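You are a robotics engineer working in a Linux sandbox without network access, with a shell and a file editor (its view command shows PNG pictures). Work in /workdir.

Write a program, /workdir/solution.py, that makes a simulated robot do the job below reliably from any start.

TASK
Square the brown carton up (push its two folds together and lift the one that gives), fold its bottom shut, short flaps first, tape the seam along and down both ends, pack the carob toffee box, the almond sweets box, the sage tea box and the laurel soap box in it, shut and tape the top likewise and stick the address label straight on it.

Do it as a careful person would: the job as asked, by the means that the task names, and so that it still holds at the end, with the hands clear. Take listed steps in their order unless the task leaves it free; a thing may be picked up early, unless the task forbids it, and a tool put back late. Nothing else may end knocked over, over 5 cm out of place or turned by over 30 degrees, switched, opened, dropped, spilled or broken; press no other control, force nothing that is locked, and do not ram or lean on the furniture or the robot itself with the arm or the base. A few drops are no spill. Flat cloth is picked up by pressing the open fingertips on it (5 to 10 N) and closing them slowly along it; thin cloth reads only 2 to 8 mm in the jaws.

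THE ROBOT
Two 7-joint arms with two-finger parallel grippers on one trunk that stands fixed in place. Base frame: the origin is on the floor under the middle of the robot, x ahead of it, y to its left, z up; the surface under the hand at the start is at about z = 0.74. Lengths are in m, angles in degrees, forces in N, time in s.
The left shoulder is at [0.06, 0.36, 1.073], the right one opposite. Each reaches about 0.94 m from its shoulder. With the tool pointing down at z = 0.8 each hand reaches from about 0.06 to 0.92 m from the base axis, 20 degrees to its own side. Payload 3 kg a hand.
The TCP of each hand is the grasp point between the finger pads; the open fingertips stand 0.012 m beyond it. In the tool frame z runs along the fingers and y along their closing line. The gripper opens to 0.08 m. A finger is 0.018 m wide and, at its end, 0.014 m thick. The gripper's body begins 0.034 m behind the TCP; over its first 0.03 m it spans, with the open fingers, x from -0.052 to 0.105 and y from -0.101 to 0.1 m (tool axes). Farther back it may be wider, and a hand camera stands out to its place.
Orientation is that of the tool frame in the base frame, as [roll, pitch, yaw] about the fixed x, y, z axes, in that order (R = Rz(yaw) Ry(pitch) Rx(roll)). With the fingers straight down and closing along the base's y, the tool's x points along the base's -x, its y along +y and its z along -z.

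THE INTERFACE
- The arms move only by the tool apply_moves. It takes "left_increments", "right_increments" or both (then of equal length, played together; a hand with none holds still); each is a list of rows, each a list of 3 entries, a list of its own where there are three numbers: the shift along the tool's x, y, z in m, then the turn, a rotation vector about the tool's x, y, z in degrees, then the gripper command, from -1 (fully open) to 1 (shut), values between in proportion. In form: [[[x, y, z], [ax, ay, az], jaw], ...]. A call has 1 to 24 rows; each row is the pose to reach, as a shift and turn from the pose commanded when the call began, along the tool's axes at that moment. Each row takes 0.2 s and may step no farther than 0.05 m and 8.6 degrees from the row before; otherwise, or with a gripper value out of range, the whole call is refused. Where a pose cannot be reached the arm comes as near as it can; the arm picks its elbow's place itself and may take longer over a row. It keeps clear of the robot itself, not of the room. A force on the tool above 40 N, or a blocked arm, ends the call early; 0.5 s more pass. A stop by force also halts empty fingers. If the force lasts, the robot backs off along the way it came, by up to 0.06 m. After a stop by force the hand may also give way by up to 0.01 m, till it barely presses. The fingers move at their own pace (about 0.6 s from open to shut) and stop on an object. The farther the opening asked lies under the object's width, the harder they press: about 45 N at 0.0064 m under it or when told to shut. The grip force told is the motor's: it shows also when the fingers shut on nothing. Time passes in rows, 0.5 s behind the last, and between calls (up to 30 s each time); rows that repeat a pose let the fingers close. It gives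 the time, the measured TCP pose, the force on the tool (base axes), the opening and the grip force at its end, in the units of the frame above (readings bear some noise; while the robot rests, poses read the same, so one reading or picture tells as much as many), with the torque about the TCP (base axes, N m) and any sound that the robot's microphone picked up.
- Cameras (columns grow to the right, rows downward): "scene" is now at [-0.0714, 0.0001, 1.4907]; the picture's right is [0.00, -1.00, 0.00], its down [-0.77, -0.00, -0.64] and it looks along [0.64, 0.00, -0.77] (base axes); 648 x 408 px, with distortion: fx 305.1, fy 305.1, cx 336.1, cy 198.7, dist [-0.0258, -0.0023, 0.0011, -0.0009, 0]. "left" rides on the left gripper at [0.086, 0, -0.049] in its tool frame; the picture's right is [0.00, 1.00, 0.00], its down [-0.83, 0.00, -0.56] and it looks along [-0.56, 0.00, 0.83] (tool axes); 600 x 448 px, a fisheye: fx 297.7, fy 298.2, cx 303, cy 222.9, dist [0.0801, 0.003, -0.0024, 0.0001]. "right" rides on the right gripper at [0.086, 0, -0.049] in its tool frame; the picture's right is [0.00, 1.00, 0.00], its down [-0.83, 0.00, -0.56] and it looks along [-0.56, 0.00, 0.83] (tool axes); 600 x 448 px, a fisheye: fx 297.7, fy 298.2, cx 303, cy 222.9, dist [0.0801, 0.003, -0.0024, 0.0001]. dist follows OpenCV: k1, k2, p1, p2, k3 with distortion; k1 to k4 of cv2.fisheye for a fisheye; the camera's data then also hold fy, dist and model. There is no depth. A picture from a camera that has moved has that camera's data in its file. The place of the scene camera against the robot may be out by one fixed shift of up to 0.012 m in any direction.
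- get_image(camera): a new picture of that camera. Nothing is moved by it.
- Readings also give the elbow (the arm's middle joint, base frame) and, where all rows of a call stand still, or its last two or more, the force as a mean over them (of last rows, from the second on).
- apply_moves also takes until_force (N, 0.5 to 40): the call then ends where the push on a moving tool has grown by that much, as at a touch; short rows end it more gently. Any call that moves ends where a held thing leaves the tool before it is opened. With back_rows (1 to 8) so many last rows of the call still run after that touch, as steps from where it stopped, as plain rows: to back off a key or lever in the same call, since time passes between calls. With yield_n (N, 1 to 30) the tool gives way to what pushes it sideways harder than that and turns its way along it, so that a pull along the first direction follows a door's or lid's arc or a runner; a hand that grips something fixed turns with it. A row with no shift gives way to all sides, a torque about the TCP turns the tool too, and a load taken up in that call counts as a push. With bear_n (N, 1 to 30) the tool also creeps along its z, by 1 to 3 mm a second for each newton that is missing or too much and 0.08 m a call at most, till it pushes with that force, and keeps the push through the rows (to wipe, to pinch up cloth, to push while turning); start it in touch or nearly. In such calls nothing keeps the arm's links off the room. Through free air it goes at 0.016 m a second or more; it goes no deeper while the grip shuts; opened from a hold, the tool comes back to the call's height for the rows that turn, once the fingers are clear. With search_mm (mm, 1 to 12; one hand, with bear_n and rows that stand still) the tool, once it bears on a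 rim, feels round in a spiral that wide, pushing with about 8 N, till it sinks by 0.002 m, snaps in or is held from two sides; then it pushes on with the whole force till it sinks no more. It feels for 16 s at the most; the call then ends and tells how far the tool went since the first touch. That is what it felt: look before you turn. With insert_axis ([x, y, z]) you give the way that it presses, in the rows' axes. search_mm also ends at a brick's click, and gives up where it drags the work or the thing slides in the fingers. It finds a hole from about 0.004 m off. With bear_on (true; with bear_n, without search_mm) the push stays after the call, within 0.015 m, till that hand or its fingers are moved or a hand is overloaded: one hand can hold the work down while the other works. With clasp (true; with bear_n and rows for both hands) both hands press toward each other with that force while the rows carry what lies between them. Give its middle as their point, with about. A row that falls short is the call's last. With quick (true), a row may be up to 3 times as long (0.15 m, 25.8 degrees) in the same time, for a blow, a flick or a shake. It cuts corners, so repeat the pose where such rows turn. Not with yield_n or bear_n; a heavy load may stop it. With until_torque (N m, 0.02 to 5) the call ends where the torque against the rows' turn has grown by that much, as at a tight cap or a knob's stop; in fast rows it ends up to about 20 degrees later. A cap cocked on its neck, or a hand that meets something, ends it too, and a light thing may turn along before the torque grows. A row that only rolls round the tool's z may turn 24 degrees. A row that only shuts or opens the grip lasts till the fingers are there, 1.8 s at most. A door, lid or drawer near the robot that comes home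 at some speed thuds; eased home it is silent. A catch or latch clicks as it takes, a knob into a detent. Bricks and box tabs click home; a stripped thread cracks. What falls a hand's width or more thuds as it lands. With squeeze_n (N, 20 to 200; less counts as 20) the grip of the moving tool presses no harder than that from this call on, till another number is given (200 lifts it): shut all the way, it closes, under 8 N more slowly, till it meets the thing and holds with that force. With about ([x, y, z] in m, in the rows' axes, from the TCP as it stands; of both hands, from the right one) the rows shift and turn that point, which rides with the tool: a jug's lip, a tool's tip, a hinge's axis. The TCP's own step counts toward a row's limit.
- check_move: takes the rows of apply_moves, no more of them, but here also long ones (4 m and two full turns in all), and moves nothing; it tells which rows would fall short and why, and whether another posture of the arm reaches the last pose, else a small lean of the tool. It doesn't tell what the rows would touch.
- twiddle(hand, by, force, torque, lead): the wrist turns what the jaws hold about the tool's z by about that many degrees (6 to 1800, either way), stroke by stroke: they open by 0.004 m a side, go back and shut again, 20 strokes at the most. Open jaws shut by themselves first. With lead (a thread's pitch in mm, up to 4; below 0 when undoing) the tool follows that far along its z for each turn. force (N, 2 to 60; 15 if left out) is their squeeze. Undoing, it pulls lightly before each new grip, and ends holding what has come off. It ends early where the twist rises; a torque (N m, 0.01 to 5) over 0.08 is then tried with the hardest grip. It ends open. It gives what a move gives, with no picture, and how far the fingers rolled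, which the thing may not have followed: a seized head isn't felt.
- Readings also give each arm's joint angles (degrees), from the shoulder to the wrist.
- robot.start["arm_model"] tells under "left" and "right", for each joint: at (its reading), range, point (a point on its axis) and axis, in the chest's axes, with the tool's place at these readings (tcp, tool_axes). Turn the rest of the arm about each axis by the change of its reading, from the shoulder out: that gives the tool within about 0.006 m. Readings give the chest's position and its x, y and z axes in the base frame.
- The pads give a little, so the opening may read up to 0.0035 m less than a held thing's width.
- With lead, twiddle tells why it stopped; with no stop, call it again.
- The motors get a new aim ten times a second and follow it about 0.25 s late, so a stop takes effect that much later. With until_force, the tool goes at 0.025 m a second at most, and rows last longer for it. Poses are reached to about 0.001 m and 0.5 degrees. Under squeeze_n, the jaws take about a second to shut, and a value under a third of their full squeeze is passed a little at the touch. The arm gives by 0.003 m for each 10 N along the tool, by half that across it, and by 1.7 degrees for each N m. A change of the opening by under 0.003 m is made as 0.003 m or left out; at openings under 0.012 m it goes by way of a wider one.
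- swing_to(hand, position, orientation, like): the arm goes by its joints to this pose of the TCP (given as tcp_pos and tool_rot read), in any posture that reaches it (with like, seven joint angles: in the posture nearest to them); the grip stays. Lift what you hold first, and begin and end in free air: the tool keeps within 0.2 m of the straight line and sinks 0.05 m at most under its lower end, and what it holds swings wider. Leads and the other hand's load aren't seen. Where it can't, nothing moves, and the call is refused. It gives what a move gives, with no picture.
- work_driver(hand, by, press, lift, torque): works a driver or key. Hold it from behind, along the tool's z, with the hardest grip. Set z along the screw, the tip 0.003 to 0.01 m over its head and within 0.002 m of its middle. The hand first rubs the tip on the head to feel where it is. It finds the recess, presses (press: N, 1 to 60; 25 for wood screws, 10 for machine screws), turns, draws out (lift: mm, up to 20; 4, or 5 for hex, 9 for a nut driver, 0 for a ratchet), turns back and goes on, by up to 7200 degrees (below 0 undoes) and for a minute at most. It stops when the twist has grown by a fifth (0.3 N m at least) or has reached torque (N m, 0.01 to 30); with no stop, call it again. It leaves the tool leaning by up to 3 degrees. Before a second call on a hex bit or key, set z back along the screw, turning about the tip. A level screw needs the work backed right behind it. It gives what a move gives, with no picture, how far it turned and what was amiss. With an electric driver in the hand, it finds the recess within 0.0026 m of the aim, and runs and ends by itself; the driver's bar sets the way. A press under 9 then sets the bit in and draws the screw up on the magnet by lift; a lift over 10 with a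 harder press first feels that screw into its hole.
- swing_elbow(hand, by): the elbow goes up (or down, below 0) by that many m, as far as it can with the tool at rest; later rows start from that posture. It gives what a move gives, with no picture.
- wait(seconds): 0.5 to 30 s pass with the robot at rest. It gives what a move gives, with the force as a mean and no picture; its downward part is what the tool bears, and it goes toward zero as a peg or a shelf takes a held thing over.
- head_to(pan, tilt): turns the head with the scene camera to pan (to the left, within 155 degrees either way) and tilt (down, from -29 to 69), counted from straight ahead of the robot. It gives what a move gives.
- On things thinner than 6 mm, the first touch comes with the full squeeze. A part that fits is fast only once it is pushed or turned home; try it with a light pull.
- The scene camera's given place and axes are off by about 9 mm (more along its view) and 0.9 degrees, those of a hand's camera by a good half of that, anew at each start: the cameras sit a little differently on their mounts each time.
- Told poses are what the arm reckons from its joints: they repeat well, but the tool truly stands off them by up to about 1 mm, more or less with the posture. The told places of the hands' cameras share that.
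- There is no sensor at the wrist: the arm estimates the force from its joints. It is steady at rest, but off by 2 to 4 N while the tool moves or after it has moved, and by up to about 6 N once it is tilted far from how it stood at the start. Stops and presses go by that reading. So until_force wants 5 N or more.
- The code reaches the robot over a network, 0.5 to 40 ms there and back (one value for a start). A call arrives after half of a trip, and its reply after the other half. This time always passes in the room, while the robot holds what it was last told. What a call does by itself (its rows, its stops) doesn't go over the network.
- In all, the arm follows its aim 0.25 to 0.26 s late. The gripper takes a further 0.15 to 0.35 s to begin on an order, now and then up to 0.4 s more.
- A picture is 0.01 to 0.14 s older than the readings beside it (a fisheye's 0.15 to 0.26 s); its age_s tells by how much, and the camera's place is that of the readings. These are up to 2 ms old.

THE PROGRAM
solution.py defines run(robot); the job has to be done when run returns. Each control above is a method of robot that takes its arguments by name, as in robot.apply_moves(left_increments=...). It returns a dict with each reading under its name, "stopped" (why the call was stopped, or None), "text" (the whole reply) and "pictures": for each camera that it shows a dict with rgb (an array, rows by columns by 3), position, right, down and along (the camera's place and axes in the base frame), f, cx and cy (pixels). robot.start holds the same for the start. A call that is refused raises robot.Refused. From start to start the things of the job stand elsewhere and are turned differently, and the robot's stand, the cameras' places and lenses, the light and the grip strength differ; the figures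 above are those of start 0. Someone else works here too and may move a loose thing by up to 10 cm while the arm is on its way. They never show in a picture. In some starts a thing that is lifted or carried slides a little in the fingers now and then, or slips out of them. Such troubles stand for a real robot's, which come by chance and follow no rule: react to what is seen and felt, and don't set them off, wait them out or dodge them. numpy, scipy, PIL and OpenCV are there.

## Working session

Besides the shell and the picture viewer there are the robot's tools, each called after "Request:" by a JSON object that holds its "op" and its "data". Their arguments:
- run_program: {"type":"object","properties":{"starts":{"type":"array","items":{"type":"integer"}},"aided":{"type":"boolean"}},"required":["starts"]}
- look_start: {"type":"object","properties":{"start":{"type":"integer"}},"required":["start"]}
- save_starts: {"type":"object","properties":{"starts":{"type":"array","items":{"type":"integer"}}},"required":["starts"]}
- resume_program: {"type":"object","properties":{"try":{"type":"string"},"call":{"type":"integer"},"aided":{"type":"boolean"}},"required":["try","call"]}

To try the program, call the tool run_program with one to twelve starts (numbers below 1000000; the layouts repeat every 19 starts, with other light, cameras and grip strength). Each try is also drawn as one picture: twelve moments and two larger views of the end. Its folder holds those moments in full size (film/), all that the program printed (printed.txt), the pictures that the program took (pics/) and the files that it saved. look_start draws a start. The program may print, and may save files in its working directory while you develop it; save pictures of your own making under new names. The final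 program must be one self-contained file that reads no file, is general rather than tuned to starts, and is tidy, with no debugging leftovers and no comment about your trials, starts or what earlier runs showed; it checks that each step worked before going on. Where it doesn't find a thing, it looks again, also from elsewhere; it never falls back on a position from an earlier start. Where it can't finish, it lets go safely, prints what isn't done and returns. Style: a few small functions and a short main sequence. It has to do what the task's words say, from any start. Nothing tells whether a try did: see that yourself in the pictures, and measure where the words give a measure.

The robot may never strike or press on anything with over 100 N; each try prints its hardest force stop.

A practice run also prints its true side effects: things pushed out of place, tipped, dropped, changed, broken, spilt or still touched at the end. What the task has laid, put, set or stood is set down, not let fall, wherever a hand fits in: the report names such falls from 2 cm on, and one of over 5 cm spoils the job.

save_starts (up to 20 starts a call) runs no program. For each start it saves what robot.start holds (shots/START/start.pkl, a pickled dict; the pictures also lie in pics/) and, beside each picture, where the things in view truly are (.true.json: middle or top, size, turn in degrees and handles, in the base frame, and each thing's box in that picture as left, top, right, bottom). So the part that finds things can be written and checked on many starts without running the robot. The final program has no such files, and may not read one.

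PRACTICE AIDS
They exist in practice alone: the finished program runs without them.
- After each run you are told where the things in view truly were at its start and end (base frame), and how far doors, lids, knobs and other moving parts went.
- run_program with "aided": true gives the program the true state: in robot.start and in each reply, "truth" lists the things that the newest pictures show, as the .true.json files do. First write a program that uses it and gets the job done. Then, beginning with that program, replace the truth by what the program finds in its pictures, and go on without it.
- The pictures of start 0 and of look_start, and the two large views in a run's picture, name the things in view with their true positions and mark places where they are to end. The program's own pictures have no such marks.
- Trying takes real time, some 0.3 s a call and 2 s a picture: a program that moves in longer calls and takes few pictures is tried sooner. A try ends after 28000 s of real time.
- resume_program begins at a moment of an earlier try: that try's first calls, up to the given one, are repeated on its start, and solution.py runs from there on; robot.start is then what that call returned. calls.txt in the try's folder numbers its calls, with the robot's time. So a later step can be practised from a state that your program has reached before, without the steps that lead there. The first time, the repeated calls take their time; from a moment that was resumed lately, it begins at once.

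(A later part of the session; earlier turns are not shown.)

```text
truly, at the start (base frame, m): brown carton middle [0.39, -0.27, 0.742], turned -105.0 degrees; carob toffee box middle [0.43, 0.043, 0.756], turned 35.0 degrees; brown carton inside top [0.351, -0.26, 0.818], turned -105.0 degrees; almond sweets box middle [0.3, 0.066, 0.758], turned -98.0 degrees; sage tea box middle [0.474, 0.188, 0.76], turned -8.0 degrees; laurel soap box middle [0.409, -0.061, 0.755], turned 44.0 degrees; address label middle [0.586, -0.063, 0.815], turned -90.0 degrees; brown carton back top flap middle [0.432, -0.437, 0.751], turned to 0.0 degrees (shut 90.0, open 0.0); brown carton back wall middle [0.351, -0.415, 0.751], turned to 178.0 degrees (shut 90.0, open 0.0); label feeder middle [0.612, -0.063, 0.777], turned -90.0 degrees; red tape gun middle [0.525, -0.621, 0.769], turned 22.0 degrees; brown carton front top flap middle [0.47, -0.292, 0.742], turned to 0.0 degrees (shut 90.0, open 0.0); brown carton back bottom flap middle [0.27, -0.393, 0.751], turned to 0.0 degrees (shut 90.0, open 0.0); brown carton left top flap middle [0.473, -0.267, 0.748], turned to 0.0 degrees (shut 90.0, open 0.0); brown carton left wall middle [0.396, -0.246, 0.748], turned to 2.0 degrees (shut 90.0, open 0.0); brown carton left bottom flap middle [0.319, -0.225, 0.748], turned to 0.0 degrees (shut 90.0, open 0.0)
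truly, at the end (base frame, m): brown carton middle [0.387, -0.21, 0.787], turned 36.0 degrees; address label middle [0.46, -0.299, 0.835], turned 125.0 degrees; brown carton back top flap middle [0.461, -0.3, 0.833], turned to 90.3 degrees (shut 90.0, open 0.0); brown carton right top flap middle [0.488, -0.234, 0.829], turned to 89.9 degrees (shut 90.0, open 0.0); brown carton left top flap middle [0.383, -0.307, 0.829], turned to 89.9 degrees (shut 90.0, open 0.0); brown carton back wall middle [0.483, -0.331, 0.787], turned to 92.5 degrees (shut 90.0, open 0.0); brown carton front top flap middle [0.41, -0.241, 0.833], turned to 90.2 degrees (shut 90.0, open 0.0); label feeder middle [0.612, -0.063, 0.777], turned -90.0 degrees; brown carton right wall middle [0.518, -0.21, 0.787], turned to 87.5 degrees (shut 90.0, open 0.0); brown carton left wall middle [0.353, -0.331, 0.787], turned to 87.5 degrees (shut 90.0, open 0.0); red tape gun middle [0.529, -0.617, 0.769], turned 23.0 degrees; leaflet middle [0.823, -0.364, 0.873], turned -95.0 degrees
truly, parts that move: brown carton back top flap turns from 90 (shut) to 0 (open) degrees: 0 at the start, -62.3 to 90.3 on the way, 90.3 at the end; brown carton back wall turns from 90 (shut) to 0 (open) degrees: 178 at the start, 45.8 to 178 on the way, 92.5 at the end; brown carton front top flap turns from 90 (shut) to 0 (open) degrees: 0 at the start, -65 to 90.3 on the way, 90.2 at the end; brown carton back bottom flap turns from 90 (shut) to 0 (open) degrees: 0 at the start, -45.5 to 90.3 on the way, 90 at the end; brown carton left top flap turns from 90 (shut) to 0 (open) degrees: 0 at the start, 0 to 92.8 on the way, 89.9 at the end; brown carton left wall turns from 90 (shut) to 0 (open) degrees: 2 at the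 start, 2 to 134.2 on the way, 87.5 at the end; brown carton left bottom flap turns from 90 (shut) to 0 (open) degrees: 0 at the start, -0.6 to 105.9 on the way, 89.7 at the end; brown carton front bottom flap turns from 90 (shut) to 0 (open) degrees: 0 at the start, -45.3 to 90.3 on the way, 90 at the end
DONE ['the carob toffee box is not in the hand']

start 54: the program ran to its end; ended at 714 s after 471 calls; force stops 5, the hardest at 90 N; side effects: none; picture: runs/087_start54/film.png
truly, at the start (base frame, m): brown carton middle [0.419, -0.182, 0.742], turned 21.0 degrees; carob toffee box middle [0.34, 0.122, 0.756], turned -116.0 degrees; brown carton inside top [0.434, -0.219, 0.818], turned 21.0 degrees; almond sweets box middle [0.372, 0.275, 0.758], turned -60.0 degrees; sage tea box middle [0.535, 0.131, 0.76], turned -4.0 degrees; laurel soap box middle [0.437, 0.084, 0.755], turned 119.0 degrees; address label middle [0.493, 0.287, 0.815], turned -57.0 degrees; label feeder middle [0.515, 0.301, 0.777], turned -57.0 degrees; brown carton left bottom flap middle [0.425, -0.266, 0.748], turned to 0.0 degrees (shut 90.0, open 0.0); brown carton front bottom flap middle [0.449, -0.26, 0.742], turned to 0.0 degrees (shut 90.0, open 0.0); brown carton back bottom flap middle [0.589, -0.207, 0.751], turned to 0.0 degrees (shut 90.0, open 0.0); red tape gun middle [0.6, -0.468, 0.769], turned -8.0 degrees; brown carton left wall middle [0.396, -0.191, 0.748], turned to 2.0 degrees (shut 90.0, open 0.0); brown carton back wall middle [0.56, -0.129, 0.751], turned to 178.0 degrees (shut 90.0, open 0.0); brown carton right top flap middle [0.554, -0.045, 0.744], turned to -0.0 degrees (shut 90.0, open 0.0); brown carton back top flap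 middle [0.53, -0.05, 0.751], turned to 0.0 degrees (shut 90.0, open 0.0)
truly, at the end (base frame, m): brown carton middle [0.412, -0.099, 0.787], turned 36.0 degrees; carob toffee box middle [0.428, -0.177, 0.763], turned 35.0 degrees; brown carton inside top [0.458, -0.161, 0.748], turned 36.0 degrees; almond sweets box middle [0.359, 0.351, 0.758], turned -61.0 degrees; sage tea box middle [0.535, 0.131, 0.76], turned -4.0 degrees; laurel soap box middle [0.422, 0.459, 0.755], turned -180.0 degrees; address label middle [0.493, 0.287, 0.815], turned -57.0 degrees; brown carton left top flap middle [0.379, -0.219, 0.867], turned to 0.9 degrees (shut 90.0, open 0.0); brown carton back top flap middle [0.525, -0.241, 0.86], turned to -45.9 degrees (shut 90.0, open 0.0); brown carton right top flap middle [0.542, -0.098, 0.867], turned to -0.1 degrees (shut 90.0, open 0.0); brown carton front top flap middle [0.396, -0.077, 0.86], turned to -45.5 degrees (shut 90.0, open 0.0)
truly, parts that move: brown carton left bottom flap turns from 90 (shut) to 0 (open) degrees: 0 at the start, -0.4 to 109.1 on the way, 89.8 at the end; brown carton front bottom flap turns from 90 (shut) to 0 (open) degrees: 0 at the start, -45.2 to 90.3 on the way, 90.2 at the end; brown carton back bottom flap turns from 90 (shut) to 0 (open) degrees: 0 at the start, -45.3 to 90.3 on the way, 90.2 at the end; brown carton left wall turns from 90 (shut) to 0 (open) degrees: 2 at the start, 2 to 134.7 on the way, 87.4 at the end; brown carton back wall turns from 90 (shut) to 0 (open) degrees: 178 at the start, 45.3 to 178 on the way, 92.6 at the end; brown carton right top flap turns from 90 (shut) to 0 (open) degrees: -0 at the start, -0.1 to -0 on the way, -0.1 at the end; brown carton back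 top flap turns from 90 (shut) to 0 (open) degrees: 0 at the start, -63.8 to 7.4 on the way, -45.9 at the end; brown carton left top flap turns from 90 (shut) to 0 (open) degrees: 0 at the start, 0 to 0.9 on the way, 0.9 at the end
in pack GivenUp() ['a move was stopped (stopped in row 11 (left hand): the force', 'a move was stopped (stopped in row 11 (left hand): the force', 'a move was stopped (stopped in row 11 (left hand): the force', 'the arms find no way to their next place']

start 55: the program ran to its end; ended at 1191 s after 769 calls; force stops 0; side effects: none; picture: runs/087_start55/film.png
truly, at the start (base frame, m): brown carton middle [0.445, -0.275, 0.742], turned -10.0 degrees; carob toffee box middle [0.316, -0.119, 0.756], turned -73.0 degrees; brown carton inside top [0.439, -0.314, 0.818], turned -10.0 degrees; almond sweets box middle [0.314, 0.08, 0.758], turned -41.0 degrees; sage tea box middle [0.409, -0.029, 0.76], turned -81.0 degrees; laurel soap box middle [0.425, 0.098, 0.755], turned 120.0 degrees; address label middle [0.558, -0.043, 0.815], turned -103.0 degrees; brown carton left bottom flap middle [0.407, -0.35, 0.748], turned to 0.0 degrees (shut 90.0, open 0.0); brown carton front bottom flap middle [0.431, -0.358, 0.742], turned to 0.0 degrees (shut 90.0, open 0.0); brown carton left wall middle [0.421, -0.271, 0.748], turned to 2.0 degrees (shut 90.0, open 0.0); brown carton left top flap middle [0.434, -0.192, 0.748], turned to 0.0 degrees (shut 90.0, open 0.0); brown carton back bottom flap middle [0.579, -0.383, 0.751], turned to 0.0 degrees (shut 90.0, open 0.0); brown carton front top flap middle [0.46, -0.193, 0.742], turned to 0.0 degrees (shut 90.0, open 0.0); brown carton back wall middle [0.593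, -0.301, 0.751], turned to 178.0 degrees (shut 90.0, open 0.0); brown carton back top flap middle [0.607, -0.218, 0.751], turned to 0.0 degrees (shut 90.0, open 0.0); label feeder middle [0.583, -0.049, 0.777], turned -103.0 degrees
truly, at the end (base frame, m): brown carton middle [0.376, -0.213, 0.787], turned 37.0 degrees; address label middle [0.451, -0.299, 0.835], turned 127.0 degrees; brown carton back top flap middle [0.451, -0.301, 0.833], turned to 90.3 degrees (shut 90.0, open 0.0); brown carton right top flap middle [0.477, -0.235, 0.829], turned to 89.9 degrees (shut 90.0, open 0.0); brown carton left top flap middle [0.373, -0.31, 0.829], turned to 89.9 degrees (shut 90.0, open 0.0); brown carton back wall middle [0.474, -0.332, 0.787], turned to 92.6 degrees (shut 90.0, open 0.0); brown carton front top flap middle [0.399, -0.244, 0.833], turned to 90.2 degrees (shut 90.0, open 0.0); label feeder middle [0.583, -0.049, 0.777], turned -103.0 degrees; brown carton right wall middle [0.506, -0.211, 0.787], turned to 87.4 degrees (shut 90.0, open 0.0); brown carton left wall middle [0.344, -0.334, 0.787], turned to 87.4 degrees (shut 90.0, open 0.0); red tape gun middle [0.516, -0.634, 0.769], turned 13.0 degrees
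truly, parts that move: brown carton left bottom flap turns from 90 (shut) to 0 (open) degrees: 0 at the start, -0.2 to 108.3 on the way, 89.7 at the end; brown carton front bottom flap turns from 90 (shut) to 0 (open) degrees: 0 at the start, -45.2 to 90.3 on the way, 90.1 at the end; brown carton left wall turns from 90 (shut) to 0 (open) degrees: 2 at the start, 2 to 133.7 on the way, 87.4 at the end; brown carton left top flap turns from 90 (shut) to 0 (open) degrees: 0 at the start, 0 to 92.2 on the way, 89.9 at the end; brown carton back bottom flap turns from 90 (shut) to 0 (open) degrees: 0 at the start, -45.4 to 90.4 on the way, 90 at the end; brown carton front top flap turns from 90 (shut) to 0 (open) degrees: 0 at the start, -60.5 to 90.3 on the way, 90.2 at the end; brown carton back wall turns from 90 (shut) to 0 (open) degrees: 178 at the start, 46.3 to 178 on the way, 92.6 at the end; brown carton back top flap turns from 90 (shut) to 0 (open) degrees: 0 at the start, -64.8 to 90.3 on the way, 90.3 at the end
DONE ['the carob toffee box is not in the hand', 'a move was stopped (stopped in row 4 (left hand): the held t', 'the tape does not go down the end']

start 56: the program ran to its end; ended at 1053 s after 678 calls; force stops 0; side effects: none; picture: runs/087_start56/film.png
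truly, at the start (base frame, m): brown carton middle [0.532, -0.261, 0.742], turned -42.0 degrees; carob toffee box middle [0.454, -0.063, 0.756], turned -156.0 degrees; brown carton inside top [0.506, -0.29, 0.818], turned -42.0 degrees; almond sweets box middle [0.413, 0.045, 0.758], turned 173.0 degrees; sage tea box middle [0.566, -0.042, 0.76], turned -150.0 degrees; laurel soap box middle [0.522, 0.07, 0.755], turned -30.0 degrees; address label middle [0.695, 0.067, 0.815], turned -116.0 degrees; brown carton left bottom flap middle [0.46, -0.303, 0.748], turned to 0.0 degrees (shut 90.0, open 0.0); brown carton front bottom flap middle [0.476, -0.323, 0.742], turned to 0.0 degrees (shut 90.0, open 0.0); label feeder middle [0.718, 0.055, 0.777], turned -116.0 degrees; brown carton back bottom flap middle [0.587, -0.424, 0.751], turned to 0.0 degrees (shut 90.0, open 0.0); brown carton left wall middle [0.514, -0.244, 0.748], turned to 2.0 degrees (shut 90.0, open 0.0); brown carton back wall middle [0.643, -0.362, 0.751], turned to 178.0 degrees (shut 90.0, open 0.0); brown carton left top flap middle [0.568, -0.185, 0.748], turned to 0.0 degrees (shut 90.0, open 0.0); brown carton front top flap middle [0.589, -0.199, 0.742], turned to 0.0 degrees (shut 90.0, open 0.0); red tape gun middle [0.55, -0.567, 0.769], turned 8.0 degrees
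truly, at the end (base frame, m): brown carton middle [0.4, -0.103, 0.787], turned 40.0 degrees; address label middle [0.472, -0.195, 0.835], turned 128.0 degrees; brown carton back top flap middle [0.478, -0.187, 0.833], turned to 90.3 degrees (shut 90.0, open 0.0); brown carton left top flap middle [0.401, -0.199, 0.829], turned to 90.0 degrees (shut 90.0, open 0.0); brown carton back wall middle [0.502, -0.217, 0.787], turned to 92.4 degrees (shut 90.0, open 0.0); red tape gun middle [0.553, -0.568, 0.769], turned 8.0 degrees; brown carton right top flap middle [0.501, -0.12, 0.829], turned to 90.0 degrees (shut 90.0, open 0.0); brown carton front top flap middle [0.424, -0.132, 0.833], turned to 90.3 degrees (shut 90.0, open 0.0); brown carton left wall middle [0.373, -0.225, 0.787], turned to 87.6 degrees (shut 90.0, open 0.0); label feeder middle [0.718, 0.055, 0.777], turned -116.0 degrees
truly, parts that move: brown carton left bottom flap turns from 90 (shut) to 0 (open) degrees: 0 at the start, -0.3 to 106.1 on the way, 89.7 at the end; brown carton front bottom flap turns from 90 (shut) to 0 (open) degrees: 0 at the start, -44.9 to 90.3 on the way, 90 at the end; brown carton back bottom flap turns from 90 (shut) to 0 (open) degrees: 0 at the start, -45.3 to 90.3 on the way, 90 at the end; brown carton left wall turns from 90 (shut) to 0 (open) degrees: 2 at the start, 2 to 134.2 on the way, 87.6 at the end; brown carton back wall turns from 90 (shut) to 0 (open) degrees: 178 at the start, 45.8 to 178 on the way, 92.4 at the end; brown carton left top flap turns from 90 (shut) to 0 (open) degrees: 0 at the start, 0 to 90.6 on the way, 90 at the end; brown carton front top flap turns from 90 (shut) to 0 (open) degrees: 0 at the start, -66.2 to 90.3 on the way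, 90.3 at the end; brown carton back top flap turns from 90 (shut) to 0 (open) degrees: 0 at the start, -65.4 to 90.3 on the way, 90.3 at the end
DONE []

start 57: the program ran to its end; ended at 984 s after 642 calls; force stops 0; side effects: none; picture: runs/087_start57/film.png
truly, at the start (base frame, m): brown carton middle [0.557, -0.233, 0.742], turned -113.0 degrees; carob toffee box middle [0.452, -0.058, 0.756], turned -88.0 degrees; brown carton inside top [0.52, -0.218, 0.818], turned -113.0 degrees; almond sweets box middle [0.396, 0.173, 0.758], turned 113.0 degrees; sage tea box middle [0.393, 0.041, 0.76], turned 93.0 degrees; laurel soap box middle [0.5, 0.209, 0.755], turned 101.0 degrees; address label middle [0.648, 0.0, 0.815], turned -116.0 degrees; brown carton back wall middle [0.498, -0.371, 0.751], turned to 178.0 degrees (shut 90.0, open 0.0); brown carton back top flap middle [0.576, -0.404, 0.751], turned to 0.0 degrees (shut 90.0, open 0.0); brown carton back bottom flap middle [0.421, -0.339, 0.751], turned to 0.0 degrees (shut 90.0, open 0.0); label feeder middle [0.671, -0.011, 0.777], turned -116.0 degrees; brown carton front top flap middle [0.634, -0.266, 0.742], turned to 0.0 degrees (shut 90.0, open 0.0); brown carton left wall middle [0.566, -0.21, 0.748], turned to 2.0 degrees (shut 90.0, open 0.0); red tape gun middle [0.545, -0.635, 0.769], turned -8.0 degrees; brown carton left top flap middle [0.64, -0.241, 0.748], turned to 0.0 degrees (shut 90.0, open 0.0); brown carton front bottom flap middle [0.479, -0.201, 0.742], turned to 0.0 degrees (shut 90.0, open 0.0)
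truly, at the end (base frame, m): brown carton middle [0.395, -0.16, 0.787], turned 40.0 degrees; address label middle [0.473, -0.246, 0.835], turned 130.0 degrees; brown carton back top flap middle [0.475, -0.244, 0.833], turned to 90.3 degrees (shut 90.0, open 0.0); brown carton left top flap middle [0.398, -0.256, 0.829], turned to 89.9 degrees (shut 90.0, open 0.0); brown carton back wall middle [0.499, -0.273, 0.787], turned to 92.5 degrees (shut 90.0, open 0.0); brown carton right top flap middle [0.497, -0.176, 0.829], turned to 90.0 degrees (shut 90.0, open 0.0); brown carton front top flap middle [0.42, -0.189, 0.833], turned to 90.3 degrees (shut 90.0, open 0.0); brown carton left wall middle [0.37, -0.282, 0.787], turned to 87.5 degrees (shut 90.0, open 0.0); brown carton right wall middle [0.525, -0.151, 0.787], turned to 87.5 degrees (shut 90.0, open 0.0); label feeder middle [0.671, -0.011, 0.777], turned -116.0 degrees; red tape gun middle [0.55, -0.638, 0.769], turned -7.0 degrees
truly, parts that move: brown carton back wall turns from 90 (shut) to 0 (open) degrees: 178 at the start, 46.1 to 178 on the way, 92.5 at the end; brown carton back top flap turns from 90 (shut) to 0 (open) degrees: 0 at the start, -67.1 to 90.3 on the way, 90.3 at the end; brown carton back bottom flap turns from 90 (shut) to 0 (open) degrees: 0 at the start, -45.3 to 90.3 on the way, 90 at the end; brown carton front top flap turns from 90 (shut) to 0 (open) degrees: 0 at the start, -60.3 to 90.3 on the way, 90.3 at the end; brown carton left wall turns from 90 (shut) to 0 (open) degrees: 2 at the start, 2 to 133.9 on the way, 87.5 at the end; brown carton left top flap turns from 90 (shut) to 0 (open) degrees: 0 at the start, 0 to 91.3 on the way, 89.9 at the end; brown carton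 front bottom flap turns from 90 (shut) to 0 (open) degrees: 0 at the start, -45.3 to 90.3 on the way, 90 at the end; brown carton left bottom flap turns from 90 (shut) to 0 (open) degrees: 0 at the start, 0 to 107.6 on the way, 89.7 at the end
DONE []

start 58: the program ran to its end; ended at 1017 s after 660 calls; force stops 0; side effects: none; picture: runs/087_start58/film.png
truly, at the start (base frame, m): brown carton middle [0.614, -0.239, 0.742], turned -81.0 degrees; carob toffee box middle [0.423, -0.016, 0.756], turned -120.0 degrees; brown carton inside top [0.575, -0.245, 0.818], turned -81.0 degrees; almond sweets box middle [0.442, 0.165, 0.758], turned -138.0 degrees; sage tea box middle [0.55, -0.044, 0.76], turned -77.0 degrees; laurel soap box middle [0.436, -0.267, 0.755], turned -50.0 degrees; address label middle [0.669, -0.047, 0.815], turned -91.0 degrees; label feeder middle [0.695, -0.048, 0.777], turned -91.0 degrees; brown carton back bottom flap middle [0.555, -0.4, 0.751], turned to 0.0 degrees (shut 90.0, open 0.0); brown carton back wall middle [0.638, -0.387, 0.751], turned to 178.0 degrees (shut 90.0, open 0.0); brown carton front bottom flap middle [0.531, -0.252, 0.742], turned to 0.0 degrees (shut 90.0, open 0.0); brown carton left bottom flap middle [0.531, -0.227, 0.748], turned to 0.0 degrees (shut 90.0, open 0.0); brown carton left wall middle [0.61, -0.214, 0.748], turned to 2.0 degrees (shut 90.0, open 0.0); brown carton left top flap middle [0.689, -0.201, 0.748], turned to 0.0 degrees (shut 90.0, open 0.0); red tape gun middle [0.573, -0.595, 0.769], turned -10.0 degrees; brown carton back top flap middle [0.721, -0.373, 0.751], turned to 0.0 degrees (shut 90.0, open 0.0)
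truly, at the end (base frame, m): brown carton middle [0.404, -0.203, 0.787], turned 38.0 degrees; address label middle [0.477, -0.292, 0.835], turned 127.0 degrees; brown carton back top flap middle [0.481, -0.29, 0.833], turned to 90.3 degrees (shut 90.0, open 0.0); brown carton left top flap middle [0.403, -0.3, 0.829], turned to 90.0 degrees (shut 90.0, open 0.0); brown carton right top flap middle [0.506, -0.224, 0.829], turned to 90.0 degrees (shut 90.0, open 0.0); brown carton back wall middle [0.505, -0.32, 0.787], turned to 92.6 degrees (shut 90.0, open 0.0); brown carton front top flap middle [0.428, -0.233, 0.833], turned to 90.3 degrees (shut 90.0, open 0.0); brown carton left wall middle [0.375, -0.325, 0.787], turned to 87.4 degrees (shut 90.0, open 0.0); brown carton right wall middle [0.535, -0.199, 0.787], turned to 87.4 degrees (shut 90.0, open 0.0); red tape gun middle [0.577, -0.595, 0.769], turned -9.0 degrees
truly, parts that move: brown carton back bottom flap turns from 90 (shut) to 0 (open) degrees: 0 at the start, -45.2 to 90.3 on the way, 90 at the end; brown carton back wall turns from 90 (shut) to 0 (open) degrees: 178 at the start, 45.3 to 178 on the way, 92.6 at the end; brown carton front bottom flap turns from 90 (shut) to 0 (open) degrees: 0 at the start, -44.8 to 90.3 on the way, 90.1 at the end; brown carton left bottom flap turns from 90 (shut) to 0 (open) degrees: 0 at the start, 0 to 107 on the way, 89.7 at the end; brown carton left wall turns from 90 (shut) to 0 (open) degrees: 2 at the start, 2 to 134.7 on the way, 87.4 at the end; brown carton left top flap turns from 90 (shut) to 0 (open) degrees: 0 at the start, 0 to 91.6 on the way, 90 at the end; brown carton back top flap turns from 90 (shut) to 0 (open) degrees: 0 at the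 start, -66.9 to 90.3 on the way, 90.3 at the end; brown carton front top flap turns from 90 (shut) to 0 (open) degrees: 0 at the start, -57.4 to 90.3 on the way, 90.3 at the end
DONE []

start 59: the program ran to its end; ended at 1016 s after 652 calls; force stops 0; side effects: none; picture: runs/087_start59/film.png
truly, at the start (base frame, m): brown carton middle [0.405, -0.175, 0.742], turned -90.0 degrees; carob toffee box middle [0.333, -0.025, 0.756], turned -179.0 degrees; brown carton inside top [0.365, -0.175, 0.818], turned -90.0 degrees; almond sweets box middle [0.368, 0.108, 0.758], turned 166.0 degrees; sage tea box middle [0.503, -0.034, 0.76], turned -175.0 degrees; laurel soap box middle [0.39, 0.211, 0.755], turned 57.0 degrees; address label middle [0.535, 0.08, 0.815], turned -90.0 degrees; label feeder middle [0.561, 0.08, 0.777], turned -90.0 degrees; leaflet middle [0.809, -0.25, 0.873], turned -90.0 degrees; brown carton back top flap middle [0.489, -0.325, 0.751], turned to 0.0 degrees (shut 90.0, open 0.0); brown carton back wall middle [0.405, -0.325, 0.751], turned to 178.0 degrees (shut 90.0, open 0.0); brown carton front top flap middle [0.489, -0.175, 0.742], turned to 0.0 degrees (shut 90.0, open 0.0); brown carton left top flap middle [0.485, -0.15, 0.748], turned to 0.0 degrees (shut 90.0, open 0.0); red tape gun middle [0.444, -0.556, 0.769], turned 10.0 degrees; brown carton left wall middle [0.405, -0.15, 0.748], turned to 2.0 degrees (shut 90.0, open 0.0); brown carton back bottom flap middle [0.321, -0.325, 0.751], turned to 0.0 degrees (shut 90.0, open 0.0)
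truly, at the end (base frame, m): brown carton middle [0.382, -0.124, 0.787], turned 42.0 degrees; address label middle [0.464, -0.203, 0.835], turned 134.0 degrees; brown carton back top flap middle [0.464, -0.205, 0.833], turned to 90.3 degrees (shut 90.0, open 0.0); brown carton left top flap middle [0.388, -0.22, 0.829], turned to 89.9 degrees (shut 90.0, open 0.0); brown carton back wall middle [0.49, -0.233, 0.787], turned to 92.6 degrees (shut 90.0, open 0.0); red tape gun middle [0.447, -0.555, 0.769], turned 11.0 degrees; brown carton right top flap middle [0.484, -0.137, 0.829], turned to 89.9 degrees (shut 90.0, open 0.0); brown carton front top flap middle [0.407, -0.152, 0.833], turned to 90.3 degrees (shut 90.0, open 0.0); brown carton left wall middle [0.361, -0.247, 0.787], turned to 87.4 degrees (shut 90.0, open 0.0); leaflet middle [0.809, -0.25, 0.873], turned -90.0 degrees
truly, parts that move: brown carton back top flap turns from 90 (shut) to 0 (open) degrees: 0 at the start, -67.2 to 90.3 on the way, 90.3 at the end; brown carton back wall turns from 90 (shut) to 0 (open) degrees: 178 at the start, 46.7 to 178 on the way, 92.6 at the end; brown carton front top flap turns from 90 (shut) to 0 (open) degrees: 0 at the start, -65 to 90.3 on the way, 90.3 at the end; brown carton left top flap turns from 90 (shut) to 0 (open) degrees: 0 at the start, 0 to 91.4 on the way, 89.9 at the end; brown carton left wall turns from 90 (shut) to 0 (open) degrees: 2 at the start, 2 to 133.3 on the way, 87.4 at the end; brown carton back bottom flap turns from 90 (shut) to 0 (open) degrees: 0 at the start, -45.2 to 90.3 on the way, 90 at the end; brown carton left bottom flap turns from 90 (shut) to 0 (open) degrees: 0 at the start, 0 to 106.1 on the way, 89.7 at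 the end; brown carton front bottom flap turns from 90 (shut) to 0 (open) degrees: 0 at the start, -44.9 to 90.3 on the way, 90 at the end
DONE []

start 60: the program ran to its end; ended at 1187 s after 756 calls; force stops 0; side effects: none; picture: runs/087_start60/film.png
truly, at the start (base frame, m): brown carton middle [0.405, -0.175, 0.742], turned -90.0 degrees; carob toffee box middle [0.282, -0.033, 0.756], turned -5.0 degrees; brown carton inside top [0.365, -0.175, 0.818], turned -90.0 degrees; almond sweets box middle [0.29, 0.152, 0.758], turned -76.0 degrees; sage tea box middle [0.442, 0.012, 0.76], turned -52.0 degrees; laurel soap box middle [0.468, 0.212, 0.755], turned -92.0 degrees; address label middle [0.535, 0.08, 0.815], turned -90.0 degrees; label feeder middle [0.561, 0.08, 0.777], turned -90.0 degrees; brown carton back top flap middle [0.489, -0.325, 0.751], turned to 0.0 degrees (shut 90.0, open 0.0); brown carton back wall middle [0.405, -0.325, 0.751], turned to 178.0 degrees (shut 90.0, open 0.0); brown carton back bottom flap middle [0.321, -0.325, 0.751], turned to 0.0 degrees (shut 90.0, open 0.0); brown carton front top flap middle [0.489, -0.175, 0.742], turned to 0.0 degrees (shut 90.0, open 0.0); brown carton left top flap middle [0.485, -0.15, 0.748], turned to 0.0 degrees (shut 90.0, open 0.0); brown carton left wall middle [0.405, -0.15, 0.748], turned to 2.0 degrees (shut 90.0, open 0.0); brown carton front bottom flap middle [0.321, -0.175, 0.742], turned to 0.0 degrees (shut 90.0, open 0.0); red tape gun middle [0.444, -0.556, 0.769], turned 10.0 degrees
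truly, at the end (base frame, m): brown carton middle [0.385, -0.136, 0.787], turned 37.0 degrees; address label middle [0.461, -0.222, 0.835], turned 127.0 degrees; brown carton back top flap middle [0.459, -0.225, 0.833], turned to 90.3 degrees (shut 90.0, open 0.0); brown carton left top flap middle [0.382, -0.233, 0.829], turned to 89.9 degrees (shut 90.0, open 0.0); brown carton back wall middle [0.482, -0.256, 0.787], turned to 92.5 degrees (shut 90.0, open 0.0); label feeder middle [0.561, 0.08, 0.777], turned -90.0 degrees; brown carton right top flap middle [0.486, -0.159, 0.829], turned to 89.9 degrees (shut 90.0, open 0.0); brown carton front top flap middle [0.408, -0.167, 0.833], turned to 90.2 degrees (shut 90.0, open 0.0); red tape gun middle [0.448, -0.557, 0.769], turned 12.0 degrees; brown carton left wall middle [0.352, -0.257, 0.787], turned to 87.5 degrees (shut 90.0, open 0.0); brown carton right wall middle [0.515, -0.136, 0.787], turned to 87.5 degrees (shut 90.0, open 0.0); leaflet middle [0.809, -0.25, 0.873], turned -90.0 degrees
truly, parts that move: brown carton back top flap turns from 90 (shut) to 0 (open) degrees: 0 at the start, -65.4 to 90.4 on the way, 90.3 at the end; brown carton back wall turns from 90 (shut) to 0 (open) degrees: 178 at the start, 46.5 to 178 on the way, 92.5 at the end; brown carton back bottom flap turns from 90 (shut) to 0 (open) degrees: 0 at the start, -45.4 to 90.3 on the way, 90 at the end; brown carton front top flap turns from 90 (shut) to 0 (open) degrees: 0 at the start, -62.3 to 90.3 on the way, 90.2 at the end; brown carton left top flap turns from 90 (shut) to 0 (open) degrees: 0 at the start, 0 to 92.7 on the way, 89.9 at the end; brown carton left wall turns from 90 (shut) to 0 (open) degrees: 2 at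 the start, 2 to 133.5 on the way, 87.5 at the end; brown carton front bottom flap turns from 90 (shut) to 0 (open) degrees: 0 at the start, -45.2 to 90.3 on the way, 90.1 at the end; brown carton left bottom flap turns from 90 (shut) to 0 (open) degrees: 0 at the start, -0.1 to 105.6 on the way, 89.7 at the end
DONE ['the tape does not go down the end', 'a move was stopped (stopped in row 21 (right hand): the held']

start 61: the program ran to its end; ended at 93 s after 69 calls; force stops 0; side effects: none; picture: runs/087_start61/film.png
truly, at the start (base frame, m): brown carton middle [0.405, -0.125, 0.742], turned -90.0 degrees; carob toffee box middle [0.296, 0.278, 0.756], turned 166.0 degrees; brown carton inside top [0.365, -0.125, 0.818], turned -90.0 degrees; almond sweets box middle [0.301, 0.123, 0.758], turned -172.0 degrees; sage tea box middle [0.426, 0.055, 0.76], turned -107.0 degrees; laurel soap box middle [0.419, 0.171, 0.755], turned 22.0 degrees; address label middle [0.535, 0.13, 0.815], turned -90.0 degrees; label feeder middle [0.561, 0.13, 0.777], turned -90.0 degrees; brown carton back top flap middle [0.489, -0.275, 0.751], turned to 0.0 degrees (shut 90.0, open 0.0); brown carton back wall middle [0.405, -0.275, 0.751], turned to 178.0 degrees (shut 90.0, open 0.0); leaflet middle [0.809, -0.2, 0.873], turned -90.0 degrees; brown carton front top flap middle [0.489, -0.125, 0.742], turned to 0.0 degrees (shut 90.0, open 0.0); red tape gun middle [0.444, -0.506, 0.769], turned 10.0 degrees; brown carton left top flap middle [0.485, -0.1, 0.748], turned to 0.0 degrees (shut 90.0, open 0.0); brown carton back bottom flap middle [0.321, -0.275, 0.751], turned to 0.0 degrees (shut 90.0, open 0.0); brown carton left wall middle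 [0.405, -0.1, 0.748], turned to 2.0 degrees (shut 90.0, open 0.0)
truly, at the end (base frame, m): brown carton middle [0.405, -0.125, 0.742], turned -90.0 degrees; carob toffee box middle [0.296, 0.278, 0.756], turned 166.0 degrees; brown carton inside top [0.365, -0.125, 0.818], turned -90.0 degrees; almond sweets box middle [0.301, 0.123, 0.758], turned -172.0 degrees; sage tea box middle [0.426, 0.055, 0.76], turned -107.0 degrees; laurel soap box middle [0.419, 0.171, 0.755], turned 22.0 degrees; address label middle [0.535, 0.13, 0.815], turned -90.0 degrees; red tape gun middle [0.444, -0.506, 0.769], turned 10.0 degrees; brown carton back top flap middle [0.489, -0.275, 0.751], turned to 0.0 degrees (shut 90.0, open 0.0); brown carton back wall middle [0.405, -0.275, 0.751], turned to 178.0 degrees (shut 90.0, open 0.0)
truly, parts that move: brown carton back top flap turns from 90 (shut) to 0 (open) degrees: 0 at the start, 0 to 0 on the way, 0 at the end; brown carton back wall turns from 90 (shut) to 0 (open) degrees: 178 at the start, 178 to 178 on the way, 178 at the end; brown carton front top flap turns from 90 (shut) to 0 (open) degrees: 0 at the start, 0 to 0 on the way, 0 at the end; brown carton left top flap turns from 90 (shut) to 0 (open) degrees: 0 at the start, 0 to 0 on the way, 0 at the end; brown carton back bottom flap turns from 90 (shut) to 0 (open) degrees: 0 at the start, 0 to 0 on the way, 0 at the end; brown carton left wall turns from 90 (shut) to 0 (open) degrees: 2 at the start, 2 to 2 on the way, 2 at the end; brown carton front bottom flap turns from 90 (shut) to 0 (open) degrees: 0 at the start, 0 to 0 on the way, 0 at the end; brown carton left bottom flap turns from 90 (shut) to 0 (open) degrees: 0 at the start, 0 to 0 on the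 way, 0 at the end
in lay_out GivenUp() ['there is no room for the almond sweets box', 'there is no room for the almond sweets box', 'there is no room for the almond sweets box', 'there is no room for the almond sweets box']
```

```bash
cd /workdir && wc -l src/*.py && ls runs | tail -15
```

```text
   178 src/arms.py
   146 src/camera.py
    57 src/dev.py
    68 src/devrun.py
   414 src/job.py
   250 src/layout.py
    12 src/main.py
   105 src/motion.py
   137 src/reach.py
   153 src/scene.py
   164 src/sight.py
   284 src/strokes.py
  1968 total
085_start48
085_start49
086_start42
087_start50
087_start51
087_start52
087_start53
087_start54
087_start55
087_start56
087_start57
087_start58
087_start59
087_start60
087_start61
```

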